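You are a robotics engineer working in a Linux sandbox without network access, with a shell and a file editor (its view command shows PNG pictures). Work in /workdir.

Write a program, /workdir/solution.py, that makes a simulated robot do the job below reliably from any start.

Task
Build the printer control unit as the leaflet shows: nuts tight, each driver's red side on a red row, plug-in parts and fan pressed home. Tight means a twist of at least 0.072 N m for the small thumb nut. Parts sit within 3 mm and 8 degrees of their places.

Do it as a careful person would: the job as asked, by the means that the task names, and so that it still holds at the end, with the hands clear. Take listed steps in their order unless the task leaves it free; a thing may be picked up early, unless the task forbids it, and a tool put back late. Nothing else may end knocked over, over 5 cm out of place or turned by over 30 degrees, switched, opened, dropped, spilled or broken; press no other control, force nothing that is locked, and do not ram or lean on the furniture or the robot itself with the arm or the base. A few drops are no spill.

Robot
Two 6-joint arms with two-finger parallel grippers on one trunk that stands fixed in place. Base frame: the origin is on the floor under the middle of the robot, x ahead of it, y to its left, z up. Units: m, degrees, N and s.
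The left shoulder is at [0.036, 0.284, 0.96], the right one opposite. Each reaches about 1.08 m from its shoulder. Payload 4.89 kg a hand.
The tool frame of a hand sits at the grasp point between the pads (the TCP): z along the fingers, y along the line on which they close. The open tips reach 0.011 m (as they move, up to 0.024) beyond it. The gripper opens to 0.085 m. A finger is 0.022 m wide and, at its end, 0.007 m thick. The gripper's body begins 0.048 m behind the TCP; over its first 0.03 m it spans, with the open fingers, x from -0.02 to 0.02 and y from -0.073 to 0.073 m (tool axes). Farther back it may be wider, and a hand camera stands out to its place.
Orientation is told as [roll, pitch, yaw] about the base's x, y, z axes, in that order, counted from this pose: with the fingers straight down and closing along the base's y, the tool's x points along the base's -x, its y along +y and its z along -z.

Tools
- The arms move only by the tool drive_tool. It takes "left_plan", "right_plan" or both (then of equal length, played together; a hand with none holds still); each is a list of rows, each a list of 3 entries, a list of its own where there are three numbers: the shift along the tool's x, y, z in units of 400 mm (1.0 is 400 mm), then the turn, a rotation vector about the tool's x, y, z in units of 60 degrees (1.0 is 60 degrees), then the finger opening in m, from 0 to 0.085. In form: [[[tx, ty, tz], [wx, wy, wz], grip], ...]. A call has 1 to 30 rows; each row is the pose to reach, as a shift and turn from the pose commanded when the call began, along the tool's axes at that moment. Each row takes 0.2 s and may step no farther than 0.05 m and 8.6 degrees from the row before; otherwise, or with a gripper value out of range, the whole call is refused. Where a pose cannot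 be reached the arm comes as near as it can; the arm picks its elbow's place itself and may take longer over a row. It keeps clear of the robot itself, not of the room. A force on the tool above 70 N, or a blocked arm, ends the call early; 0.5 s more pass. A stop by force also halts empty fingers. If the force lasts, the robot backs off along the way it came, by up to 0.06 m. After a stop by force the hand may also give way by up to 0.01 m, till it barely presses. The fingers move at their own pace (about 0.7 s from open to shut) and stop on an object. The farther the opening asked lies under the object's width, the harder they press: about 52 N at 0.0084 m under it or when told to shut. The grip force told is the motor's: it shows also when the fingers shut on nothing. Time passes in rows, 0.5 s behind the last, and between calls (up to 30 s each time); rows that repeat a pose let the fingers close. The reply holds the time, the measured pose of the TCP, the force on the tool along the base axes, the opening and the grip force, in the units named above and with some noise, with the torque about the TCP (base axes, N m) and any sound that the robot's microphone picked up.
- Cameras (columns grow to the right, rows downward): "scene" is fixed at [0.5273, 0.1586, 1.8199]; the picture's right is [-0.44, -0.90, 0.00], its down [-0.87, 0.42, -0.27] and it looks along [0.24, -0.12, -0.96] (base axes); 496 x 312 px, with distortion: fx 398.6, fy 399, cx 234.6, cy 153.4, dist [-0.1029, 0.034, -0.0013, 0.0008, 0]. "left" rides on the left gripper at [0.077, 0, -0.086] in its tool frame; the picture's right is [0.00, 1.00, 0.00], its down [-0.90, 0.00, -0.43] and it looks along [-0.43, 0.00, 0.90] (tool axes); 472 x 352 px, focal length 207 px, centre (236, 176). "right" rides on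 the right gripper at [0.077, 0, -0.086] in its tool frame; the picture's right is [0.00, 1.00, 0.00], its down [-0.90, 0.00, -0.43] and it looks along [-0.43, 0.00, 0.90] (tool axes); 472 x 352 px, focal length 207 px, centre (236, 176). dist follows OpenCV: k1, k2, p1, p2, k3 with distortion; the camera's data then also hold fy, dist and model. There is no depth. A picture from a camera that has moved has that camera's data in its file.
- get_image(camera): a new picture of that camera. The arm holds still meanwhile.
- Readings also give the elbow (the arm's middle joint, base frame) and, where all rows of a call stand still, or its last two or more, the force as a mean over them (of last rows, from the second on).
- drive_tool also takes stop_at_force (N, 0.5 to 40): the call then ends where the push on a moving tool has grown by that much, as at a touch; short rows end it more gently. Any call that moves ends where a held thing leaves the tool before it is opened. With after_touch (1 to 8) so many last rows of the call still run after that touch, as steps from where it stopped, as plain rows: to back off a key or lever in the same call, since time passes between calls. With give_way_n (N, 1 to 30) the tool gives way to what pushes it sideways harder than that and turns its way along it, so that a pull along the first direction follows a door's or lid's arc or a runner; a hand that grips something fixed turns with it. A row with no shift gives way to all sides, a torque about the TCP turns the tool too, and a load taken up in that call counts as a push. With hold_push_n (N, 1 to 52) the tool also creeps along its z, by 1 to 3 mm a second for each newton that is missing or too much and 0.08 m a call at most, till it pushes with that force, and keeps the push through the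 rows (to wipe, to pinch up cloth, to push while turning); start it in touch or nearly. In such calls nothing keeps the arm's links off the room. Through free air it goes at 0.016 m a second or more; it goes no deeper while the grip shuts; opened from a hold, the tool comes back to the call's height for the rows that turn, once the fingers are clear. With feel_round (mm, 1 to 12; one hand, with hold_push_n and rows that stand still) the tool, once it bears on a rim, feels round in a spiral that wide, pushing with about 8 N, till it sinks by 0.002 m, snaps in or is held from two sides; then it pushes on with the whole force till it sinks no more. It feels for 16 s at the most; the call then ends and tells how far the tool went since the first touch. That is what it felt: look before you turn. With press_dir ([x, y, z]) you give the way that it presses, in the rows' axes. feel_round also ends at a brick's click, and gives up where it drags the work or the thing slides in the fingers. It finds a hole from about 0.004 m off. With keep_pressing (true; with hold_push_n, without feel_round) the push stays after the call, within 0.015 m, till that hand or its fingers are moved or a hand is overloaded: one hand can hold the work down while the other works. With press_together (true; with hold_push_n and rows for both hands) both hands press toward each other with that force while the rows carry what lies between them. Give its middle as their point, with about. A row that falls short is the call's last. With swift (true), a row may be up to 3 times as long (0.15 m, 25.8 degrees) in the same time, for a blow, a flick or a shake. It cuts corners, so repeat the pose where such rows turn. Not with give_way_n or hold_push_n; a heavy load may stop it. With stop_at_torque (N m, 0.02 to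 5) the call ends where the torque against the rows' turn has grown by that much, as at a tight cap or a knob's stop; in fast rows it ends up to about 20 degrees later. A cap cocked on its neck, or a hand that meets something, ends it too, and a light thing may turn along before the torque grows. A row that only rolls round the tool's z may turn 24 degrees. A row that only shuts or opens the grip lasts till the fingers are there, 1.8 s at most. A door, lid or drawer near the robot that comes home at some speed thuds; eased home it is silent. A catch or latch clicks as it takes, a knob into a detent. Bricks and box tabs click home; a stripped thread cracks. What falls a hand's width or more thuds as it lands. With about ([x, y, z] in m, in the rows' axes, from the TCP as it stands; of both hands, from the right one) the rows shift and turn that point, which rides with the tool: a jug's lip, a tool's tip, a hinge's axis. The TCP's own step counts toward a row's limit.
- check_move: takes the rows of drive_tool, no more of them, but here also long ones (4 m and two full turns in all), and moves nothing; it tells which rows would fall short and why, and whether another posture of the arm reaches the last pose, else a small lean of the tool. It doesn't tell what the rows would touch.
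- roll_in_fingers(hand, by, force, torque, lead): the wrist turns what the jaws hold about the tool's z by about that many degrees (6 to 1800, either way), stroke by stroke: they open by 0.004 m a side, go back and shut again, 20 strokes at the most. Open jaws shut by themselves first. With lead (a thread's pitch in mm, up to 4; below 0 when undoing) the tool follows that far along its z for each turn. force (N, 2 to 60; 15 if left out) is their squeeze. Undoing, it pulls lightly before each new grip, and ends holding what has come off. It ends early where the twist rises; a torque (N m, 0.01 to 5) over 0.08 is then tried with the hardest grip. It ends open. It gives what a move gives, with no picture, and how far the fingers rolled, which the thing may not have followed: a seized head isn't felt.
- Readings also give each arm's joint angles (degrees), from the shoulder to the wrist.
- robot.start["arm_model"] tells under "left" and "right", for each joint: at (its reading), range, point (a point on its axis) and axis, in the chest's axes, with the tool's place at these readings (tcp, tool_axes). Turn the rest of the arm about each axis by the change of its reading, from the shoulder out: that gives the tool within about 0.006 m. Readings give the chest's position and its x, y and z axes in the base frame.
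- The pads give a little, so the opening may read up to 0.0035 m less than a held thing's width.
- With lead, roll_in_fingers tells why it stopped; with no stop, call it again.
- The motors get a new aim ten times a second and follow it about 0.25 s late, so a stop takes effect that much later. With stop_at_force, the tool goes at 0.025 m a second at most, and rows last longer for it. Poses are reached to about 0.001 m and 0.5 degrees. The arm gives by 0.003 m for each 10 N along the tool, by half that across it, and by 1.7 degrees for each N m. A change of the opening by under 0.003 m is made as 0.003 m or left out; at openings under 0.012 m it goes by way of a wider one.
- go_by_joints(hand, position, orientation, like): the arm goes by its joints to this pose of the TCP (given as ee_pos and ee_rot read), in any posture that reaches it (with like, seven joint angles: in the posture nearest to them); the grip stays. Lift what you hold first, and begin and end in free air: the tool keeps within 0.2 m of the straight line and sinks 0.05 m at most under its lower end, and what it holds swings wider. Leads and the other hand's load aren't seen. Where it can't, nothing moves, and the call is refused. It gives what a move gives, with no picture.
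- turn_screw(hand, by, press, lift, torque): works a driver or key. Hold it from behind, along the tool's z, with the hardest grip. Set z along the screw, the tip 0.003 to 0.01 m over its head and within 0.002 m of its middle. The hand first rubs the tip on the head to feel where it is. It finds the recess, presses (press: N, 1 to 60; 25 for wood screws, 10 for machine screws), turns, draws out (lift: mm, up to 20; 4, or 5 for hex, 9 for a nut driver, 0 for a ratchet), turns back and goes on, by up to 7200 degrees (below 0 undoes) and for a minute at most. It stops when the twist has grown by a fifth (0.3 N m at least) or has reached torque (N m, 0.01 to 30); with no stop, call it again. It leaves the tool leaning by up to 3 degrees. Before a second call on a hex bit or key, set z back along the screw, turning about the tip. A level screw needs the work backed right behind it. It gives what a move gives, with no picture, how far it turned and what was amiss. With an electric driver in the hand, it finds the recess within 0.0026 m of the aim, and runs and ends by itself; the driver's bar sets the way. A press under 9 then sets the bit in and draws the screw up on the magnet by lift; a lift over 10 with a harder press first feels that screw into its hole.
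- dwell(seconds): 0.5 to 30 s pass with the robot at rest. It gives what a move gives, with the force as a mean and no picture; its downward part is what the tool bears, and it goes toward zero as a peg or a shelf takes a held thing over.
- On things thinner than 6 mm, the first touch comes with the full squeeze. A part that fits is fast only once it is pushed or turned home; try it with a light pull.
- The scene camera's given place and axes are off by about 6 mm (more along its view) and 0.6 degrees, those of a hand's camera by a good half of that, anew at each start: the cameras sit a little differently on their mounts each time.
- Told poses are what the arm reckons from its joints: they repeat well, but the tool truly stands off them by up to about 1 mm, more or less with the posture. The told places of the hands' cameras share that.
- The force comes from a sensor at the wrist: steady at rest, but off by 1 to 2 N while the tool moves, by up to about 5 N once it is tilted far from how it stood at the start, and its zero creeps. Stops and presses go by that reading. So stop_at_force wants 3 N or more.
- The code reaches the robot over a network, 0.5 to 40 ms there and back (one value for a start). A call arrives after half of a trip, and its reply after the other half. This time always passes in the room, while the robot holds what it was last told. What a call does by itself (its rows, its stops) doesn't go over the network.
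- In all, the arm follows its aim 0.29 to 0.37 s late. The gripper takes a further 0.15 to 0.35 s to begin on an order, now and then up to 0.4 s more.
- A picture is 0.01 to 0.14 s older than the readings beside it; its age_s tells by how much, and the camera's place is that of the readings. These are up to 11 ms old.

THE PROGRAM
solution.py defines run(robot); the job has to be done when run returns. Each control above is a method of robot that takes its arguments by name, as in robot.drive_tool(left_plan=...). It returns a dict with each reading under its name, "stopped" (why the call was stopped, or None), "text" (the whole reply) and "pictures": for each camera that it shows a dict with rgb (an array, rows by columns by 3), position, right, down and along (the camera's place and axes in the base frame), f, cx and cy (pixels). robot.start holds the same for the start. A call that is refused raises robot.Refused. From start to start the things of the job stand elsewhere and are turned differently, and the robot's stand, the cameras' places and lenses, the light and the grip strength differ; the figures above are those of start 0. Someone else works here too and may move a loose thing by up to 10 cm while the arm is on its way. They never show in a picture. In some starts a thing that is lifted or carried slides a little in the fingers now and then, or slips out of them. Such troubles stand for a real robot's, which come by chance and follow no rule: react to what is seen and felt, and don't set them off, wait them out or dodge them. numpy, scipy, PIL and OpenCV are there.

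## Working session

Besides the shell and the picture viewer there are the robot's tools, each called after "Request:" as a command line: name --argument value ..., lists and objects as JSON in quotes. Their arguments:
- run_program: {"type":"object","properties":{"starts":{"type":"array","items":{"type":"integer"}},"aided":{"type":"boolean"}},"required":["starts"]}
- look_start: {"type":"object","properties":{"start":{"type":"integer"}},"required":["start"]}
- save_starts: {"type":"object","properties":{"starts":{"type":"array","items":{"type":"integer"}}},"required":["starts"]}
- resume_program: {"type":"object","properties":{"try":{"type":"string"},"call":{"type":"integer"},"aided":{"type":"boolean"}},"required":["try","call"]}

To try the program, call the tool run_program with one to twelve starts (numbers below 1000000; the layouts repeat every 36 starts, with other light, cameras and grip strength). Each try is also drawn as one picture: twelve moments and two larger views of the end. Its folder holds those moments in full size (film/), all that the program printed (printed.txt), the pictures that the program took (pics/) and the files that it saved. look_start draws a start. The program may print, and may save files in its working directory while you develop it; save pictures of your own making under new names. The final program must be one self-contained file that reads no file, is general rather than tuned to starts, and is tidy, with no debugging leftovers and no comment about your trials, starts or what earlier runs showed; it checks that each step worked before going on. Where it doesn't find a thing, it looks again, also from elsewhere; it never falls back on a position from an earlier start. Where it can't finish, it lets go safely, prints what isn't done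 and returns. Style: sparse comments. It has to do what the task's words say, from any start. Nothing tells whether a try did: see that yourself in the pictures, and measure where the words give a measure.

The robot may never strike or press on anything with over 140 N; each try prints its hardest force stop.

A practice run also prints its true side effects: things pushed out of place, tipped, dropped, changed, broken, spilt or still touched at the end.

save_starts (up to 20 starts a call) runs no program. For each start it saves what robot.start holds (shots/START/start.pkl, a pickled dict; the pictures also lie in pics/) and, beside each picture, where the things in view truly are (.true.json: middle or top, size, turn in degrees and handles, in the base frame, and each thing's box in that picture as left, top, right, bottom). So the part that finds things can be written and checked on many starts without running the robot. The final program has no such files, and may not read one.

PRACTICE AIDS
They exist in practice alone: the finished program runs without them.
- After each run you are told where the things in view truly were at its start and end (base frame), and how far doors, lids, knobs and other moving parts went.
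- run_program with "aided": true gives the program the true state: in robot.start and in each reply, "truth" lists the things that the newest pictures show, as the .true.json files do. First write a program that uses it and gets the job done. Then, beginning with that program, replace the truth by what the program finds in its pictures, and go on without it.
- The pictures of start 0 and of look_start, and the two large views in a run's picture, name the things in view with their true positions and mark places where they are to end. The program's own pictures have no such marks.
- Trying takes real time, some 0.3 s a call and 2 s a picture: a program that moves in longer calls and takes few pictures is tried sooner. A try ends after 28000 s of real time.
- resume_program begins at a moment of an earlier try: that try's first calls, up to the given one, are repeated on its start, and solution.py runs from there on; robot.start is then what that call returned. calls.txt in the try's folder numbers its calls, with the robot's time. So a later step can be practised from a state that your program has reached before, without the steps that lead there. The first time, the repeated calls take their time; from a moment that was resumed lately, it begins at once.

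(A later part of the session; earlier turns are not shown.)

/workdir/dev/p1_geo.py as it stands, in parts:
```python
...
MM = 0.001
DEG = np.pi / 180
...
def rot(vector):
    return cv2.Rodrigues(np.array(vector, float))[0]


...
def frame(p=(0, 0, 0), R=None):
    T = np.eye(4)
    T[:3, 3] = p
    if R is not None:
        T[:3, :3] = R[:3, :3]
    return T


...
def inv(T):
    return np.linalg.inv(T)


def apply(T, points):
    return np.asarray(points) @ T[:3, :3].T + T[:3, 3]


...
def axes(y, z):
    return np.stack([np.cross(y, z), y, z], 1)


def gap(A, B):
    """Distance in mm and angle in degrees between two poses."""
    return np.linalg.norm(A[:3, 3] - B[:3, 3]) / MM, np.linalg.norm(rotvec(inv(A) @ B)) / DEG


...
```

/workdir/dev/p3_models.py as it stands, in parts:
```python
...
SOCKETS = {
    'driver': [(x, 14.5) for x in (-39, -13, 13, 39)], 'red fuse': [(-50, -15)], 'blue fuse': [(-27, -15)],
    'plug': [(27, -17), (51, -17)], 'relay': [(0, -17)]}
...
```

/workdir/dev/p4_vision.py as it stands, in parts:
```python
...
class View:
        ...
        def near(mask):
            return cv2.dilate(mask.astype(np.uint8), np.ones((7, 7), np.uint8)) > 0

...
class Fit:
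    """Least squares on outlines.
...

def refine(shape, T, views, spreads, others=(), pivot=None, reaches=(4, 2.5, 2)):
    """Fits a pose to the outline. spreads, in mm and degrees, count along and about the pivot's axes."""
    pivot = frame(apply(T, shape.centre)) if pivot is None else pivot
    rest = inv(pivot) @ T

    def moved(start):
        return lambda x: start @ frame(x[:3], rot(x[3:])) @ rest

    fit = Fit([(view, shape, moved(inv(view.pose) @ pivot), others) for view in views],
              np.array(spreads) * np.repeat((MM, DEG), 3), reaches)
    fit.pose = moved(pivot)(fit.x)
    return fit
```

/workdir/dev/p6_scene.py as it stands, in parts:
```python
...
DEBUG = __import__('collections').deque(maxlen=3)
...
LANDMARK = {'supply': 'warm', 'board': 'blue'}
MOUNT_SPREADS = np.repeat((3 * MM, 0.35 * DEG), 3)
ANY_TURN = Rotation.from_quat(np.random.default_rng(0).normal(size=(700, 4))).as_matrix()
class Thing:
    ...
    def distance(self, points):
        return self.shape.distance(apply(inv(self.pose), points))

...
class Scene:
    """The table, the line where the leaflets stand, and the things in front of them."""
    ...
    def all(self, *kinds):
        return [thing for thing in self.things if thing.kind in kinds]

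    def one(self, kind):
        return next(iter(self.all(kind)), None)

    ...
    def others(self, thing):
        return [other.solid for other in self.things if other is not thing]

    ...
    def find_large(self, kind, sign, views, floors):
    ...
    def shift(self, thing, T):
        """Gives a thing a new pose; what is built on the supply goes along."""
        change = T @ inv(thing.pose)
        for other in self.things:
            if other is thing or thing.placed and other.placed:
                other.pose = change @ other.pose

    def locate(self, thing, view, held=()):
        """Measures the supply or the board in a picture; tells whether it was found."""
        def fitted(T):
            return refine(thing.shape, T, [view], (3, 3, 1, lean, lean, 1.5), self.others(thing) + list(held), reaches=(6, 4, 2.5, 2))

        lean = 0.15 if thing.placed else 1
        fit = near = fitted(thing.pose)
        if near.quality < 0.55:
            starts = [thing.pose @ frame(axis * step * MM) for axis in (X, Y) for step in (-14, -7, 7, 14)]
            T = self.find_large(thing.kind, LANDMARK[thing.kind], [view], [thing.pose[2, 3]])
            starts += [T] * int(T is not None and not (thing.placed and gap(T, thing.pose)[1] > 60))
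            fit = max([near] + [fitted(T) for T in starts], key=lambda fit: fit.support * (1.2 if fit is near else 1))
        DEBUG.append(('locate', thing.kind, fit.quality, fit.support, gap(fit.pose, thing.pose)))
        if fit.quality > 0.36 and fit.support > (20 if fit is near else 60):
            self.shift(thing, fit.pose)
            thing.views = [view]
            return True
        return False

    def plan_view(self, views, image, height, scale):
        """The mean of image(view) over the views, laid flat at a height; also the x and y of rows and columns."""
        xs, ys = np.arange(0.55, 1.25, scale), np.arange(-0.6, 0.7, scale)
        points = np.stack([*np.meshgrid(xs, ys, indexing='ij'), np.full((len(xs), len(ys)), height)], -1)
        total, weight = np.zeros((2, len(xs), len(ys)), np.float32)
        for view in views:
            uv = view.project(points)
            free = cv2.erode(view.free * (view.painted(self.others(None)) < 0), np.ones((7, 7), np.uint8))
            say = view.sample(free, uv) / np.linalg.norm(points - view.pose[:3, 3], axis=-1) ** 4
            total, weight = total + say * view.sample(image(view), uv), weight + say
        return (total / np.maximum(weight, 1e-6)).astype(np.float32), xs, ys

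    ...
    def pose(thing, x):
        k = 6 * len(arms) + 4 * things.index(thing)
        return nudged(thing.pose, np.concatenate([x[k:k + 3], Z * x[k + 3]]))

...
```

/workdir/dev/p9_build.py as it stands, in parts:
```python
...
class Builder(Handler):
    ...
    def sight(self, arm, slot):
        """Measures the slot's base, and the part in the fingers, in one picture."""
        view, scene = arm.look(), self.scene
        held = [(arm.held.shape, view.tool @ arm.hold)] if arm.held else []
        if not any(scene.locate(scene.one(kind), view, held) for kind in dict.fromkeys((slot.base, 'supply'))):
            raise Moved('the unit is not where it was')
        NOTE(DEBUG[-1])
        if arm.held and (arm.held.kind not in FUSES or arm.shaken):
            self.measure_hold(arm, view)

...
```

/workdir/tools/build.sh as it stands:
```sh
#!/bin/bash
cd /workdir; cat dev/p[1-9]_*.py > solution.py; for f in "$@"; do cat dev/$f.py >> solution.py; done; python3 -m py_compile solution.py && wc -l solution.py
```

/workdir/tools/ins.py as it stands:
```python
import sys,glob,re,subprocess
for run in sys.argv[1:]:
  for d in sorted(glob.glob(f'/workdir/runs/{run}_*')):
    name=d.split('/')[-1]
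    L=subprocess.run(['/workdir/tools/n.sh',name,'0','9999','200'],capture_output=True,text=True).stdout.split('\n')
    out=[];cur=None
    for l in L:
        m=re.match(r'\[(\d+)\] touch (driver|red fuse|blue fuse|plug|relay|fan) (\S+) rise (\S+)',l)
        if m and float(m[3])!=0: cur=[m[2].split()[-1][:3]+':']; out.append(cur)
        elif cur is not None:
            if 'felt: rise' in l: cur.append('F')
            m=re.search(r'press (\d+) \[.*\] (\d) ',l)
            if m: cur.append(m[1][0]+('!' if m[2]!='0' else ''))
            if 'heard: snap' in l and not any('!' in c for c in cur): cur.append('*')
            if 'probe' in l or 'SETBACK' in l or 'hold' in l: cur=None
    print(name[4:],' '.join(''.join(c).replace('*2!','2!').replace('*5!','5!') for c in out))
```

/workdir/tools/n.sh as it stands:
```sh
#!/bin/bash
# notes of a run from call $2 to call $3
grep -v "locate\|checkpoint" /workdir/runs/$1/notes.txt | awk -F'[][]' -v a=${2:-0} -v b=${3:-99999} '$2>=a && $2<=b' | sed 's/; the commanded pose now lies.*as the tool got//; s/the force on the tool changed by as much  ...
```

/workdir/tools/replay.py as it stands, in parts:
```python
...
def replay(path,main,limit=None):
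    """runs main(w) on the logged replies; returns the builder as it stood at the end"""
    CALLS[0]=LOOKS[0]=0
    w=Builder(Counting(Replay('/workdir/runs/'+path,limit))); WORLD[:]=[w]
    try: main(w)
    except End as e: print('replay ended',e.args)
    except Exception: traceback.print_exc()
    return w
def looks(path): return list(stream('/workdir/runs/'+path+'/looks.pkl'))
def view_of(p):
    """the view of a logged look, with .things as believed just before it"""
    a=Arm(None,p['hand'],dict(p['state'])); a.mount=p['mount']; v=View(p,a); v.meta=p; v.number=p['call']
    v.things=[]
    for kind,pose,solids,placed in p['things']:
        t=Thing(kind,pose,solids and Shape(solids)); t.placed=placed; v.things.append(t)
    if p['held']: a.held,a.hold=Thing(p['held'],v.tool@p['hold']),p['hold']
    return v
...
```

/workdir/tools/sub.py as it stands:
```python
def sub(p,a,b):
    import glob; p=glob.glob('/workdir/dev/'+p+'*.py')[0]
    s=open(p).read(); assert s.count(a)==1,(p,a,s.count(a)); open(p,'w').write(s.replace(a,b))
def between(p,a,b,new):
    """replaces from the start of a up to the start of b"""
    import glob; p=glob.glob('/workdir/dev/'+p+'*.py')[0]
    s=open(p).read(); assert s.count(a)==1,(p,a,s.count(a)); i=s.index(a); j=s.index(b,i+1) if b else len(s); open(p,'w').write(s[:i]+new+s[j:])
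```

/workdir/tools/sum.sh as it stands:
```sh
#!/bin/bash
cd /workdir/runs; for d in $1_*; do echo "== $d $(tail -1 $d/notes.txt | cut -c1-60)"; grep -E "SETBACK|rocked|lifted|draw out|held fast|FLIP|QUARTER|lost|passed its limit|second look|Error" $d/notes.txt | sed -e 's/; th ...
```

View /workdir/v/a.png

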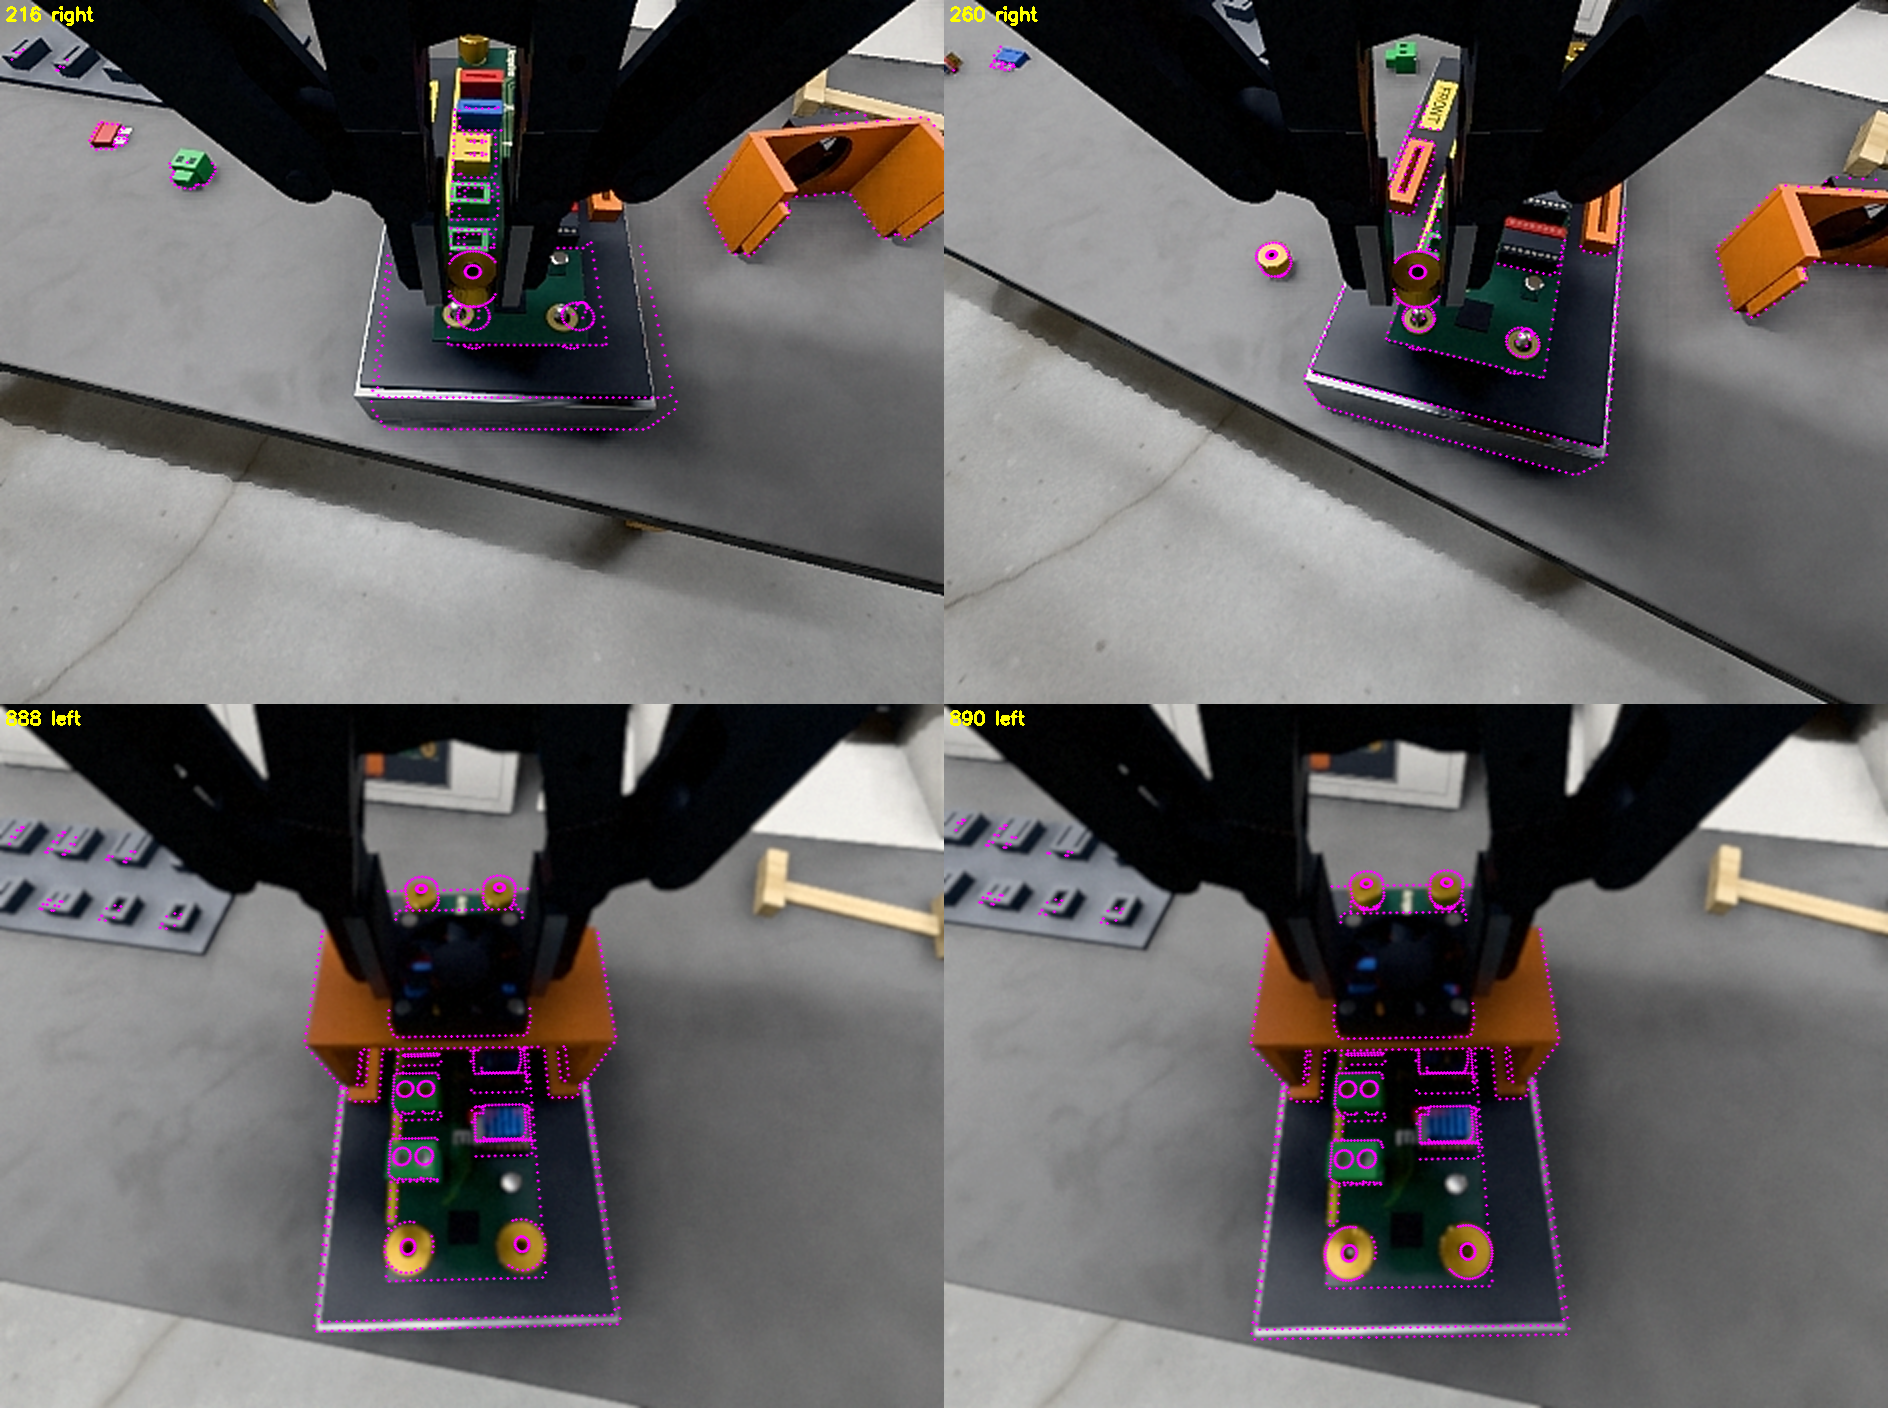

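```bash
cd /workdir && cp dev/p6_scene.py /tmp/p6_old.py && python3 - <<'EOF'
exec(open('tools/sub.py').read())
between('p4','def refine(',None,'''def refine(shape, T, views, spreads, others=(), pivot=None, reaches=(4, 2.5, 2), riders=()):
    """Fits a pose to the outline, and to that of the riders on it. spreads, in mm and degrees, count along and about the pivot's axes."""
    pivot, solids = frame(apply(T, shape.centre)) if pivot is None else pivot, [(shape, T), *riders]

    def moved(start, pose):
        rest = inv(pivot) @ pose
        return lambda x: start @ frame(x[:3], rot(x[3:])) @ rest

    terms = [(view, solid[0], moved(inv(view.pose) @ pivot, solid[1]), [*others, *(other for other in solids if other is not solid)])
             for view in views for solid in solids]
    fit = Fit(terms, np.array(spreads) * np.repeat((MM, DEG), 3), reaches)
    fit.pose = moved(pivot, T)(fit.x)
    return fit

''')
between('p6','    def locate(self','    def plan_view','''    def locate(self, thing, view, held=()):
        """Measures the supply or the board in a picture, along with the parts that sit on it; tells whether it was found."""
        def fitted(T):
            solids = {other: (other.shape, T @ inv(thing.pose) @ other.pose) if other.placed and thing.placed else other.solid
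                      for other in self.things if other is not thing}
            riding = [solids.pop(rider) for rider in riders]
            return refine(thing.shape, T, [view], (3, 3, 1, lean, lean, 1.5), [*solids.values(), *held], None, (6, 4, 2.5, 2), riding)

        riders = [other for other in self.things if other.placed and other.kind in RIDERS[thing.kind]]
        lean = 0.15 if thing.placed else 1
        fit = near = fitted(thing.pose)
        if near.quality < 0.5:
            starts = [thing.pose @ frame(axis * step * MM) for axis in (X, Y) for step in (-14, -7, 7, 14)]
            T = self.find_large(thing.kind, LANDMARK[thing.kind], [view], [thing.pose[2, 3]])
            starts += [T] * int(T is not None and not (thing.placed and gap(T, thing.pose)[1] > 60))
            fit = max([near] + [fitted(T) for T in starts], key=lambda fit: fit.support * (1.2 if fit is near else 1))
        DEBUG.append(('locate', thing.kind, fit.quality, fit.support, gap(fit.pose, thing.pose)))
        if fit.quality > 0.36 and fit.support > (20 if gap(fit.pose, thing.pose)[0] < 3 else 60):
            self.shift(thing, fit.pose)
            thing.views = [view]
            return True
        return False

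''')
sub('p6',"MOUNT_SPREADS =","RIDERS = {'supply': ('standoff', 'nut'), 'board': tuple(SOCKETS)}\nMOUNT_SPREADS =")
sub('p9','''        if not any(scene.locate(scene.one(kind), view, held) for kind in dict.fromkeys((slot.base, 'supply'))):
''','''        bases = sorted((base for base in scene.all(*LANDMARK) if base.placed), key=lambda base: base.kind != slot.base)
        if not any(scene.locate(base, view, held) for base in bases):
''')
EOF
tools/build.sh debug g5; cat > /tmp/a.py <<'EOF'
exec(open('/workdir/tools/replay.py').read())
import sys, collections,time
for run in sys.argv[1:]:
    rows=collections.defaultdict(list)
    for p in looks(run):
        if not p['held'] or p['held'] in ('supply',): continue
        v=view_of(p); sc=Scene(); sc.things=v.things; sc.table=sc.one('supply').pose[2,3]; sc.back=1.05
        s=sc.one('supply')
        if s.distance(v.arm.held.centre)>0.06 or v.tool[2,2]>-0.9 or np.linalg.norm((v.tool[:3,3]-s.centre)[:2])>0.09: continue
        t=sc.one('board') if p['held'] in SOCKETS else s
        f=refine(t.shape,t.pose,[v],(3,3,1,.15,.15,1.5),sc.others(t)+[v.arm.held.solid],reaches=(6,4,2.5,2))
        t0=time.time(); ok=sc.locate(t,v,[v.arm.held.solid]); c=v.arm.held.centre
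        rows[p['held']].append([f.quality,f.support,*DEBUG[-1][2:4],ok,np.linalg.norm((apply(t.pose@inv(f.pose),c)-c)[:2])/MM,time.time()-t0])
    print(run)
    for k,r in rows.items():
        r=np.array(r); print('  %-9s n%2d old q %.2f s %3.0f | new q %.2f s %3.0f ok %d| diff med %.1f max %.1f  t %.1f'%(k,len(r),*r[:,:5].min(0),np.median(r[:,5]),r[:,5].max(),r[:,6].max()))
EOF
(python3 /tmp/a.py 027_start38 027_start39  > /tmp/o1 2>&1 &  python3 /tmp/a.py 030_start42 030_start40 > /tmp/o2 2>&1; wait); cat /tmp/o1 /tmp/o2
```

```text
2455 solution.py
027_start38
  standoff  n 8 old q 0.68 s 101 | new q 0.64 s 126 ok 1| diff med 0.1 max 0.4  t 0.0
  board     n 2 old q 0.64 s  87 | new q 0.64 s  87 ok 1| diff med 0.0 max 0.0  t 0.0
  nut       n12 old q 0.62 s  70 | new q 0.60 s 114 ok 1| diff med 0.1 max 0.2  t 0.1
  driver    n18 old q 0.62 s 280 | new q 0.59 s 283 ok 1| diff med 0.0 max 0.1  t 0.1
  red fuse  n 2 old q 0.61 s 243 | new q 0.60 s 330 ok 1| diff med 0.1 max 0.1  t 0.1
  blue fuse n 2 old q 0.59 s 227 | new q 0.61 s 301 ok 1| diff med 0.1 max 0.1  t 0.1
  plug      n 4 old q 0.51 s  59 | new q 0.53 s 122 ok 1| diff med 0.2 max 0.4  t 0.1
  relay     n 7 old q 0.42 s  56 | new q 0.50 s 269 ok 1| diff med 0.2 max 0.3  t 0.1
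  fan       n 2 old q 0.69 s  83 | new q 0.68 s 187 ok 1| diff med 0.1 max 0.1  t 0.1
027_start39
  standoff  n 8 old q 0.61 s  95 | new q 0.57 s  96 ok 1| diff med 0.1 max 0.7  t 0.0
  board     n 2 old q 0.71 s  80 | new q 0.71 s  80 ok 1| diff med 0.0 max 0.0  t 0.0
  nut       n 8 old q 0.62 s  70 | new q 0.60 s 119 ok 1| diff med 0.1 max 0.2  t 0.1
  driver    n15 old q 0.63 s 267 | new q 0.60 s 339 ok 1| diff med 0.0 max 0.1  t 0.1
  red fuse  n 2 old q 0.65 s 257 | new q 0.64 s 323 ok 1| diff med 0.1 max 0.1  t 0.1
  blue fuse n 2 old q 0.64 s 234 | new q 0.65 s 279 ok 1| diff med 0.1 max 0.1  t 0.1
  plug      n 5 old q 0.50 s  51 | new q 0.50 s 105 ok 1| diff med 0.1 max 0.2  t 1.1
  relay     n 3 old q 0.45 s  67 | new q 0.56 s 336 ok 1| diff med 0.3 max 0.3  t 0.1
  fan       n 6 old q 0.56 s  44 | new q 0.63 s 159 ok 1| diff med 0.2 max 0.3  t 0.1
030_start42
  standoff  n 9 old q 0.57 s  61 | new q 0.61 s  61 ok 1| diff med 0.0 max 0.1  t 0.0
  board     n 2 old q 0.88 s 135 | new q 0.85 s 165 ok 1| diff med 0.3 max 0.3  t 0.0
  nut       n 9 old q 0.24 s  10 | new q 0.54 s  26 ok 0| diff med 0.1 max 1.5  t 0.7
  driver    n 8 old q 0.51 s 106 | new q 0.56 s 166 ok 1| diff med 0.0 max 0.1  t 0.0
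  red fuse  n 7 old q 0.60 s 204 | new q 0.62 s 411 ok 1| diff med 0.1 max 0.1  t 0.1
  blue fuse n 2 old q 0.59 s 197 | new q 0.63 s 447 ok 1| diff med 0.1 max 0.2  t 0.1
  plug      n 6 old q 0.59 s  75 | new q 0.60 s 139 ok 1| diff med 0.1 max 0.2  t 0.1
  relay     n 2 old q 0.56 s  79 | new q 0.60 s 340 ok 1| diff med 0.1 max 0.1  t 0.1
  fan       n12 old q 0.47 s  35 | new q 0.63 s 138 ok 1| diff med 1.0 max 1.3  t 0.1
030_start40
  standoff  n 8 old q 0.75 s 111 | new q 0.70 s 146 ok 1| diff med 0.1 max 0.7  t 0.0
  board     n 2 old q 0.70 s 101 | new q 0.70 s 101 ok 1| diff med 0.0 max 0.0  t 0.1
  nut       n 8 old q 0.74 s  83 | new q 0.71 s 158 ok 1| diff med 0.0 max 0.1  t 0.1
  driver    n 8 old q 0.67 s 312 | new q 0.66 s 356 ok 1| diff med 0.0 max 0.1  t 0.1
  red fuse  n 2 old q 0.72 s 277 | new q 0.71 s 371 ok 1| diff med 0.0 max 0.1  t 0.1
  blue fuse n 2 old q 0.62 s 232 | new q 0.61 s 289 ok 1| diff med 0.1 max 0.1  t 0.1
  plug      n 4 old q 0.61 s  73 | new q 0.61 s 150 ok 1| diff med 0.1 max 0.1  t 0.1
  relay     n 3 old q 0.66 s 122 | new q 0.68 s 377 ok 1| diff med 0.3 max 0.3  t 0.1
  fan       n 2 old q 0.66 s  82 | new q 0.69 s 194 ok 1| diff med 0.0 max 0.0  t 0.1
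```

Request:
run_program --starts '[46,47,49,50,51,52]'

```text
start 46: the program ran to its end; ended at 2620 s after 877 calls; force stops 2, the hardest at 85 N; side effects: none; picture: runs/031_start46/film.png
truly, at the start (base frame, m): power supply middle [0.843, 0.107, 0.758], turned -179.0 degrees; printer mainboard middle [0.92, -0.19, 0.747], turned -84.0 degrees; nylon standoff middle [0.671, 0.108, 0.736], turned -49.0 degrees; nylon standoff middle [0.828, 0.199, 0.736], turned 162.0 degrees; nylon standoff middle [0.873, 0.216, 0.736], turned -45.0 degrees; nylon standoff middle [0.921, 0.52, 0.736], turned -112.0 degrees; small thumb nut middle [0.782, -0.178, 0.736], turned -70.0 degrees; small thumb nut middle [0.69, -0.173, 0.736], turned -180.0 degrees; small thumb nut middle [0.723, -0.282, 0.736], turned -54.0 degrees; small thumb nut middle [0.911, -0.055, 0.736], turned -155.0 degrees; stepper driver middle [0.745, 0.325, 0.737], turned 18.0 degrees; stepper driver middle [0.776, 0.43, 0.737], turned 120.0 degrees; stepper driver middle [0.671, 0.371, 0.737], turned -173.0 degrees; stepper driver middle [0.826, 0.525, 0.737], turned -27.0 degrees; red fuse middle [0.705, 0.294, 0.732], turned 78.0 degrees; blue fuse middle [0.936, 0.436, 0.737], turned -14.0 degrees
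truly, at the end (base frame, m): power supply middle [0.775, 0.009, 0.758], turned 178.0 degrees; printer mainboard middle [0.775, 0.009, 0.783], turned 178.0 degrees; small thumb nut middle [0.696, 0.03, 0.785], turned -84.0 degrees; small thumb nut middle [0.854, 0.026, 0.785], turned -154.0 degrees; small thumb nut middle [0.853, -0.012, 0.786], turned -85.0 degrees; small thumb nut middle [0.695, -0.008, 0.785], turned -157.0 degrees; stepper driver middle [0.762, -0.005, 0.793], turned 178.0 degrees; stepper driver middle [0.788, -0.006, 0.793], turned 178.0 degrees; stepper driver middle [0.736, -0.004, 0.793], turned 178.0 degrees; stepper driver middle [0.814, -0.007, 0.793], turned 178.0 degrees; red fuse middle [0.826, 0.022, 0.791], turned -3.0 degrees; blue fuse middle [0.803, 0.025, 0.794], turned 180.0 degrees; yellow relay middle [0.694, 0.207, 0.737], turned -82.0 degrees; green terminal plug middle [0.683, 0.32, 0.736], turned -112.0 degrees; green terminal plug middle [0.952, 0.276, 0.738], turned 22.0 degrees; orange fan bridge middle [0.719, 0.517, 0.752], turned -20.0 degrees
Stopped: it is not to be seen. Not done: blue fuse, plug, plug, relay, fan
10 setbacks; done 14

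start 47: the program ran to its end; ended at 7772 s after 983 calls; force stops 0; side effects: none; picture: runs/031_start47/film.png
truly, at the start (base frame, m): power supply middle [0.937, -0.02, 0.758], turned -84.0 degrees; printer mainboard middle [0.906, -0.252, 0.747], turned -97.0 degrees; nylon standoff middle [0.825, 0.208, 0.736], turned 166.0 degrees; nylon standoff middle [0.805, 0.415, 0.736], turned 89.0 degrees; nylon standoff middle [0.733, 0.043, 0.736], turned 178.0 degrees; nylon standoff middle [0.822, 0.088, 0.736], turned -28.0 degrees; small thumb nut middle [0.991, -0.21, 0.736], turned -46.0 degrees; small thumb nut middle [0.834, -0.067, 0.736], turned -13.0 degrees; small thumb nut middle [0.804, -0.12, 0.736], turned 123.0 degrees; small thumb nut middle [0.784, -0.249, 0.736], turned 177.0 degrees; stepper driver middle [0.781, 0.246, 0.737], turned -62.0 degrees; stepper driver middle [0.751, 0.148, 0.737], turned 141.0 degrees; stepper driver middle [0.824, 0.018, 0.737], turned 128.0 degrees; stepper driver middle [0.773, 0.089, 0.737], turned -2.0 degrees; red fuse middle [0.728, 0.383, 0.732], turned -139.0 degrees; blue fuse middle [0.818, 0.361, 0.732], turned 57.0 degrees
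truly, at the end (base frame, m): power supply middle [0.792, -0.043, 0.758], turned -85.0 degrees; printer mainboard middle [0.791, -0.043, 0.783], turned -85.0 degrees; nylon standoff middle [0.779, -0.123, 0.772], turned 34.0 degrees; nylon standoff middle [0.818, -0.12, 0.772], turned -78.0 degrees; small thumb nut middle [0.991, -0.21, 0.736], turned -46.0 degrees; small thumb nut middle [0.766, 0.034, 0.785], turned -149.0 degrees; small thumb nut middle [0.773, -0.211, 0.736], turned 152.0 degrees; small thumb nut middle [0.804, 0.037, 0.786], turned -145.0 degrees; stepper driver middle [0.781, 0.246, 0.737], turned -62.0 degrees; stepper driver middle [0.751, 0.148, 0.737], turned 141.0 degrees; stepper driver middle [0.733, 0.208, 0.737], turned 158.0 degrees; stepper driver middle [0.773, 0.089, 0.737], turned -2.0 degrees; red fuse middle [0.728, 0.383, 0.732], turned -139.0 degrees; blue fuse middle [0.818, 0.361, 0.732], turned 57.0 degrees; yellow relay middle [0.919, 0.392, 0.737], turned -120.0 degrees; green terminal plug middle [0.802, 0.148, 0.736], turned 12.0 degrees
Stopped: it is not home. Not done: nut, nut, driver, driver, driver, driver, red fuse, blue fuse, plug, plug, relay, fan
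10 setbacks; done 7

start 49: the program ran to its end; ended at 5029 s after 1643 calls; force stops 0; side effects: cu fuse blue on the floor; picture: runs/031_start49/film.png
truly, at the start (base frame, m): power supply middle [0.91, 0.05, 0.758], turned -90.0 degrees; printer mainboard middle [0.951, -0.208, 0.747], turned -87.0 degrees; nylon standoff middle [0.901, 0.43, 0.736], turned -121.0 degrees; nylon standoff middle [0.789, 0.26, 0.736], turned -86.0 degrees; nylon standoff middle [0.747, 0.116, 0.736], turned -57.0 degrees; nylon standoff middle [0.74, 0.244, 0.736], turned -100.0 degrees; small thumb nut middle [0.993, -0.007, 0.736], turned -46.0 degrees; small thumb nut middle [0.858, -0.142, 0.736], turned -59.0 degrees; small thumb nut middle [0.719, 0.165, 0.736], turned -119.0 degrees; small thumb nut middle [0.783, -0.25, 0.736], turned 6.0 degrees; stepper driver middle [0.769, 0.387, 0.737], turned -48.0 degrees; stepper driver middle [0.882, 0.502, 0.737], turned -138.0 degrees; stepper driver middle [0.785, 0.305, 0.737], turned -140.0 degrees; stepper driver middle [0.868, 0.281, 0.74], turned -136.0 degrees; red fuse middle [0.841, 0.149, 0.732], turned -27.0 degrees; blue fuse middle [0.841, 0.079, 0.732], turned -32.0 degrees
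truly, at the end (base frame, m): power supply middle [0.745, -0.035, 0.758], turned -91.0 degrees; printer mainboard middle [0.745, -0.034, 0.783], turned -91.0 degrees; nylon standoff middle [0.763, -0.114, 0.772], turned -130.0 degrees; nylon standoff middle [0.725, -0.113, 0.772], turned -130.0 degrees; small thumb nut middle [0.763, -0.114, 0.785], turned -14.0 degrees; small thumb nut middle [0.725, -0.113, 0.785], turned -66.0 degrees; small thumb nut middle [0.727, 0.045, 0.785], turned -132.0 degrees; small thumb nut middle [0.765, 0.044, 0.785], turned -25.0 degrees; stepper driver middle [0.761, 0.005, 0.793], turned -91.0 degrees; stepper driver middle [0.76, -0.047, 0.793], turned -91.0 degrees; stepper driver middle [0.76, -0.021, 0.793], turned -91.0 degrees; stepper driver middle [0.759, -0.073, 0.793], turned -91.0 degrees; red fuse middle [0.731, 0.016, 0.791], turned 89.0 degrees; yellow relay middle [0.768, 0.204, 0.737], turned -89.0 degrees; green terminal plug middle [0.985, 0.248, 0.736], turned -160.0 degrees; green terminal plug middle [0.846, 0.237, 0.736], turned -97.0 degrees
Stopped: it is not to be seen. Not done: blue fuse, plug, plug, relay, fan
9 setbacks; done 14

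start 50: the program ran to its end; ended at 2415 s after 892 calls; force stops 0; side effects: none; picture: runs/031_start50/film.png
truly, at the start (base frame, m): power supply middle [0.86, 0.0, 0.758], turned -90.0 degrees; printer mainboard middle [0.895, -0.295, 0.747], turned -102.0 degrees; nylon standoff middle [0.753, 0.133, 0.736], turned 59.0 degrees; nylon standoff middle [0.948, 0.084, 0.736], turned -147.0 degrees; nylon standoff middle [0.674, 0.144, 0.736], turned -150.0 degrees; nylon standoff middle [0.768, -0.023, 0.736], turned -15.0 degrees; small thumb nut middle [0.758, 0.077, 0.736], turned 62.0 degrees; small thumb nut middle [0.875, -0.151, 0.736], turned -46.0 degrees; small thumb nut middle [0.915, -0.175, 0.736], turned 108.0 degrees; small thumb nut middle [0.668, -0.219, 0.736], turned -141.0 degrees; stepper driver middle [0.686, 0.063, 0.737], turned 34.0 degrees; stepper driver middle [0.687, 0.35, 0.737], turned -169.0 degrees; stepper driver middle [0.829, 0.136, 0.737], turned 51.0 degrees; stepper driver middle [0.764, 0.015, 0.737], turned -147.0 degrees; red fuse middle [0.8, 0.393, 0.732], turned 154.0 degrees; blue fuse middle [0.926, 0.389, 0.732], turned -19.0 degrees
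truly, at the end (base frame, m): power supply middle [0.823, -0.011, 0.758], turned -92.0 degrees; printer mainboard middle [0.823, -0.011, 0.783], turned -92.0 degrees; nylon standoff middle [0.801, -0.089, 0.772], turned 52.0 degrees; nylon standoff middle [0.839, -0.09, 0.772], turned -174.0 degrees; nylon standoff middle [0.844, 0.067, 0.772], turned -120.0 degrees; nylon standoff middle [0.807, 0.069, 0.772], turned -14.0 degrees; small thumb nut middle [0.839, -0.09, 0.785], turned -70.0 degrees; small thumb nut middle [0.806, 0.069, 0.785], turned -34.0 degrees; small thumb nut middle [0.801, -0.089, 0.785], turned 135.0 degrees; small thumb nut middle [0.844, 0.068, 0.785], turned -74.0 degrees; stepper driver middle [0.839, 0.027, 0.793], turned -92.0 degrees; stepper driver middle [0.836, -0.051, 0.793], turned -92.0 degrees; stepper driver middle [0.838, 0.001, 0.793], turned -93.0 degrees; green terminal plug middle [0.805, -0.037, 0.791], turned 87.0 degrees; green terminal plug middle [0.804, -0.061, 0.791], turned -92.0 degrees; orange fan bridge middle [0.823, -0.011, 0.796], turned 88.0 degrees
The control unit is built.
5 setbacks; done 19

start 51: the program ran to its end; ended at 2127 s after 490 calls; force stops 0; side effects: none; picture: runs/031_start51/film.png
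truly, at the start (base frame, m): power supply middle [0.872, -0.122, 0.758], turned -86.0 degrees; printer mainboard middle [0.93, -0.37, 0.747], turned -89.0 degrees; nylon standoff middle [0.756, 0.243, 0.736], turned -38.0 degrees; nylon standoff middle [0.735, 0.138, 0.736], turned -6.0 degrees; nylon standoff middle [0.778, 0.19, 0.736], turned -118.0 degrees; nylon standoff middle [0.775, -0.118, 0.736], turned -176.0 degrees; small thumb nut middle [0.83, -0.302, 0.736], turned 95.0 degrees; small thumb nut middle [0.734, -0.114, 0.736], turned -16.0 degrees; small thumb nut middle [0.745, -0.309, 0.736], turned -155.0 degrees; small thumb nut middle [0.663, -0.133, 0.736], turned 147.0 degrees; stepper driver middle [0.726, 0.07, 0.737], turned 14.0 degrees; stepper driver middle [0.925, 0.022, 0.737], turned 62.0 degrees; stepper driver middle [0.761, -0.069, 0.737], turned -176.0 degrees; stepper driver middle [0.937, 0.201, 0.737], turned 136.0 degrees; red fuse middle [0.82, 0.359, 0.732], turned 99.0 degrees; blue fuse middle [0.774, 0.27, 0.732], turned -146.0 degrees
truly, at the end (base frame, m): power supply middle [0.832, -0.074, 0.758], turned -91.0 degrees; printer mainboard middle [0.832, -0.074, 0.783], turned -91.0 degrees; nylon standoff middle [0.812, -0.152, 0.772], turned 148.0 degrees; small thumb nut middle [0.861, -0.23, 0.738], turned -1.0 degrees; small thumb nut middle [0.813, 0.006, 0.785], turned -14.0 degrees; small thumb nut middle [0.851, 0.005, 0.785], turned -96.0 degrees; small thumb nut middle [0.812, -0.152, 0.785], turned -178.0 degrees; stepper driver middle [0.726, 0.07, 0.737], turned 14.0 degrees; stepper driver middle [0.925, 0.022, 0.737], turned 62.0 degrees; stepper driver middle [0.699, 0.009, 0.737], turned -177.0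 degrees; stepper driver middle [0.937, 0.201, 0.737], turned 136.0 degrees; red fuse middle [0.82, 0.359, 0.732], turned 99.0 degrees; blue fuse middle [0.774, 0.27, 0.732], turned -146.0 degrees; yellow relay middle [0.9, 0.31, 0.737], turned 145.0 degrees; green terminal plug middle [0.761, 0.102, 0.736], turned 105.0 degrees; green terminal plug middle [0.668, -0.043, 0.736], turned -162.0 degrees
Stopped: it does not go in. Not done: nut, driver, driver, driver, driver, red fuse, blue fuse, plug, plug, relay, fan
11 setbacks; done 8

start 52: the program ran to its end; ended at 2342 s after 856 calls; force stops 0; side effects: none; picture: runs/031_start52/film.png
truly, at the start (base frame, m): power supply middle [0.887, -0.231, 0.758], turned -92.0 degrees; printer mainboard middle [0.887, -0.462, 0.747], turned -92.0 degrees; nylon standoff middle [0.777, -0.044, 0.736], turned 77.0 degrees; nylon standoff middle [0.796, -0.269, 0.736], turned 64.0 degrees; nylon standoff middle [0.754, 0.144, 0.736], turned -165.0 degrees; nylon standoff middle [0.714, 0.055, 0.736], turned 103.0 degrees; small thumb nut middle [0.784, -0.14, 0.736], turned -160.0 degrees; small thumb nut middle [0.808, -0.425, 0.736], turned 20.0 degrees; small thumb nut middle [0.679, -0.227, 0.736], turned 25.0 degrees; small thumb nut middle [0.759, -0.295, 0.736], turned -143.0 degrees; stepper driver middle [0.744, -0.017, 0.737], turned 4.0 degrees; stepper driver middle [0.921, 0.215, 0.737], turned -176.0 degrees; stepper driver middle [0.749, -0.234, 0.737], turned 140.0 degrees; stepper driver middle [0.794, 0.182, 0.737], turned -70.0 degrees; red fuse middle [0.805, 0.125, 0.732], turned 51.0 degrees; blue fuse middle [0.737, -0.095, 0.732], turned -173.0 degrees
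truly, at the end (base frame, m): power supply middle [0.85, -0.229, 0.758], turned -94.0 degrees; printer mainboard middle [0.85, -0.229, 0.783], turned -94.0 degrees; nylon standoff middle [0.836, -0.149, 0.772], turned -3.0 degrees; nylon standoff middle [0.874, -0.152, 0.772], turned 87.0 degrees; small thumb nut middle [0.874, -0.151, 0.785], turned -164.0 degrees; small thumb nut middle [0.836, -0.149, 0.785], turned 115.0 degrees; small thumb nut middle [0.864, -0.309, 0.785], turned 30.0 degrees; small thumb nut middle [0.826, -0.307, 0.785], turned 171.0 degrees; stepper driver middle [0.866, -0.217, 0.793], turned -94.0 degrees; stepper driver middle [0.862, -0.269, 0.793], turned -94.0 degrees; stepper driver middle [0.867, -0.191, 0.793], turned -94.0 degrees; red fuse middle [0.839, -0.178, 0.791], turned 86.0 degrees; blue fuse middle [0.837, -0.201, 0.791], turned 86.0 degrees; yellow relay middle [0.833, -0.228, 0.795], turned 86.0 degrees; green terminal plug middle [0.83, -0.279, 0.791], turned 86.0 degrees; orange fan bridge middle [0.85, -0.229, 0.796], turned 86.0 degrees
The control unit is built.
2 setbacks; done 19
```

```bash
cd /workdir; tools/sum.sh 031 | cut -c1-150; python3 tools/ins.py 031
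```

```text
== 031_start46 [877] memory MB 344 cpu 326
[103]   second look [0.51, 0.66, 0.53, 0.53] 0.2
[233]    | drive_tool stopped in row 2 (right hand): the force on the tool passed its limit at 70 N (the readings are from after t
[299]   second look [0.22, 0.36, 0.33, 0.33] 3.9
[346]   second look [0.24, 0.52, 0.49, 0.64] 1.7
[398]   second look [0.27, 0.53, 0.41, 0.58] 1.1
[457]   second look [0.19, 0.54, 0.36, 0.61] 1.8
[505]    | drive_tool stopped in row 8 (left hand): the force on the tool passed its limit at 85 N (the readings are from after th
[508] SETBACK red fuse 'the fingers did not get hold of it') take 
[577] lifted False [-0.07 -0.22  2.63] [ 0.2 -0.3  2.4] 24.799999999999997
[643] SETBACK blue fuse 'it has turned in the fingers') measure_hold 
[705] SETBACK blue fuse 'it is not home') fill 
[711] SETBACK blue fuse Missing('it is not to be seen') pick 
[725] lifted stopped in row 3 (right hand): the force on the tool changed by as much as was asked; the commanded pose now lies on 
[728] SETBACK blue fuse 'it is stuck') lift 
[734] SETBACK blue fuse Missing('it is not to be seen') pick 
[840] SETBACK blue fuse 'it is not home') fill 
[846] SETBACK blue fuse Missing('it is not to be seen') pick 
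[866] lifted stopped in row 3 (right hand): the force on the tool changed by as much as was asked; the commanded pose now lies on 
[869] SETBACK blue fuse 'it is stuck') lift 
[875] SETBACK blue fuse Missing('it is not to be seen') pick 
== 031_start47 [983] memory MB 411 cpu 166
[49] SETBACK None 'the right arm did not arrive: stopped in row 5 (right hand): the held thing left the tool') travel 
[50] lost nut
[253]   second look [0.29, 0.47, 0.45, 0.45] 1.0
[342] SETBACK nut 'it is not home') fill 
[412] SETBACK nut 'it is not home') fill 
[479] SETBACK nut 'it is not home') fill 
[502]   second look [0.17, 0.34, 0.38, 0.38] 0.5
[571] SETBACK nut 'it is not home') fill 
[645] SETBACK nut 'it is not home') fill 
[742] SETBACK nut 'it is not home') fill 
[813] SETBACK nut 'it is not home') fill 
[900] SETBACK nut 'it is not home') fill 
[974] SETBACK nut 'it is not home') fill 
== 031_start49 [1643] memory MB 587 cpu 401
[437] lifted False [ 0.97 -1.76  1.62] [ 0.9 -1.4  1.1] 20.400000000000002
[518] SETBACK blue fuse Missing('it is not to be seen') pick 
[657] SETBACK blue fuse Missing('it is not to be seen') pick 
[800] SETBACK blue fuse Missing('it is not to be seen') pick 
[926] SETBACK blue fuse Missing('it is not to be seen') pick 
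[1062] SETBACK blue fuse Missing('it is not to be seen') pick 
[1219] SETBACK blue fuse Missing('it is not to be seen') pick 
[1367] SETBACK blue fuse Missing('it is not to be seen') pick 
[1512] SETBACK blue fuse Missing('it is not to be seen') pick 
[1640] SETBACK blue fuse Missing('it is not to be seen') pick 
== 031_start50 [892] memory MB 433 cpu 82
[138] SETBACK standoff 'the fingers did not get hold of it') take 
[165] lifted stopped in row 6 (right hand): the held thing left the tool None [ 0.2 -0.1 -0.5] 45.199999999999996
[168] SETBACK board 'it is stuck') lift 
[171] SETBACK board Moved('the board is not where it was') review 
[465]   second look [0.19, 0.34, 0.14, 0.49] 0.4
[466] SETBACK driver 'it has slid too far into the fingers to be passed on') hand_over 
[546]   second look [0.23, 0.39, 0.26, 0.26] 0.9
[645] SETBACK blue fuse 'the left arm did not arrive: stopped in row 12 (left hand): the held thing left the tool') travel 
[647] lost blue fuse
[653] draw out blue fuse True [0.3542 0.0407 0.7329] [-30.  -0.  -0.] [ 0.  0. -1.]
== 031_start51 [490] memory MB 380 cpu 13615
[35] SETBACK None 'the right arm did not arrive: stopped in row 9 (right hand): the held thing left the tool') travel 
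[36] lost standoff
[166] SETBACK nut 'the right arm did not arrive: stopped in row 10 (right hand): the held thing left the tool') travel 
[168] lost nut
[277] SETBACK nut 'there is no way to take hold of it') pick 
[278] SETBACK nut 'there is no way to take hold of it') pick 
[278] SETBACK nut 'there is no way to take hold of it') pick 
[278] SETBACK nut 'there is no way to take hold of it') pick 
[278] SETBACK nut 'there is no way to take hold of it') pick 
[336] draw out nut True [ 0.4138 -0.0611  0.9822] [-30.  -0.  -0.] [ 0.  0. -1.]
[340] SETBACK nut Missing('it is not to be seen') pick 
[350] draw out nut True [0.241  0.1703 0.8031] [-30.  -0.  -0.] [ 0.  0. -1.]
[354] SETBACK nut Missing('it is not to be seen') pick 
[367] draw out nut True [0.9665 0.1684 0.9062] [-30.  -0.  -0.] [ 0.  0. -1.]
[373] draw out nut True [-0.1333  0.4614  1.2702] [-30.  -0.  -0.] [ 0.  0. -1.]
[379] draw out nut True [ 0.1774 -0.4003  0.8564] [-30.  -0.  -0.] [ 0.  0. -1.]
[385] draw out nut True [-0.1625  0.4851  0.9737] [-30.  -0.  -0.] [ 0.  0. -1.]
[393] draw out nut True [0.4865 0.369  0.9084] [-30.  -0.  -0.] [ 0.  0. -1.]
[399] draw out nut True [ 0.62   -0.5925  1.1622] [-30.  -0.  -0.] [ 0.  0. -1.]
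[403] SETBACK nut Missing('it is not to be seen') pick 
[412] draw out nut True [ 0.552  -0.2092  0.6923] [-30.  -0.  -0.] [ 0.  0. -1.]
[418] draw out nut True [-0.1917  0.3652  1.0698] [-21.2132 -21.2132  -0.    ] [ 0.  0. -1.]
[440]   second look [0.08, 0.3, 0.23, 0.23] 3.8
[482] SETBACK nut 'it does not go in') insert 
== 031_start52 [856] memory MB 351 cpu 78
[363]   second look [0.2, 0.33, 0.23, 0.23] 2.5
[491]   second look [0.25, 0.39, 0.21, 0.39] 4.3
[537] SETBACK red fuse 'the fingers did not get hold of it') take 
[554] SETBACK red fuse 'the fingers did not get hold of it') take 
start46 dri:2! dri:2F25! dri:2! dri:F25! fus:2! fus:2F255 fus:2F255 fus:2F255 fus:2F255
start47 
start49 dri:2F25! dri:2! dri:2F25! dri:2! fus:2!
start50 dri:*F dri:2F25! dri:2! dri:2F25! fus:2! fus:2! plu:2! plu:2! rel:F25! fan:2F25!
start51 
start52 dri:2! dri:2F2! dri:2! dri:*F fus:2! fus:2! plu:2! plu:F25! rel:2F2! fan:2!
```

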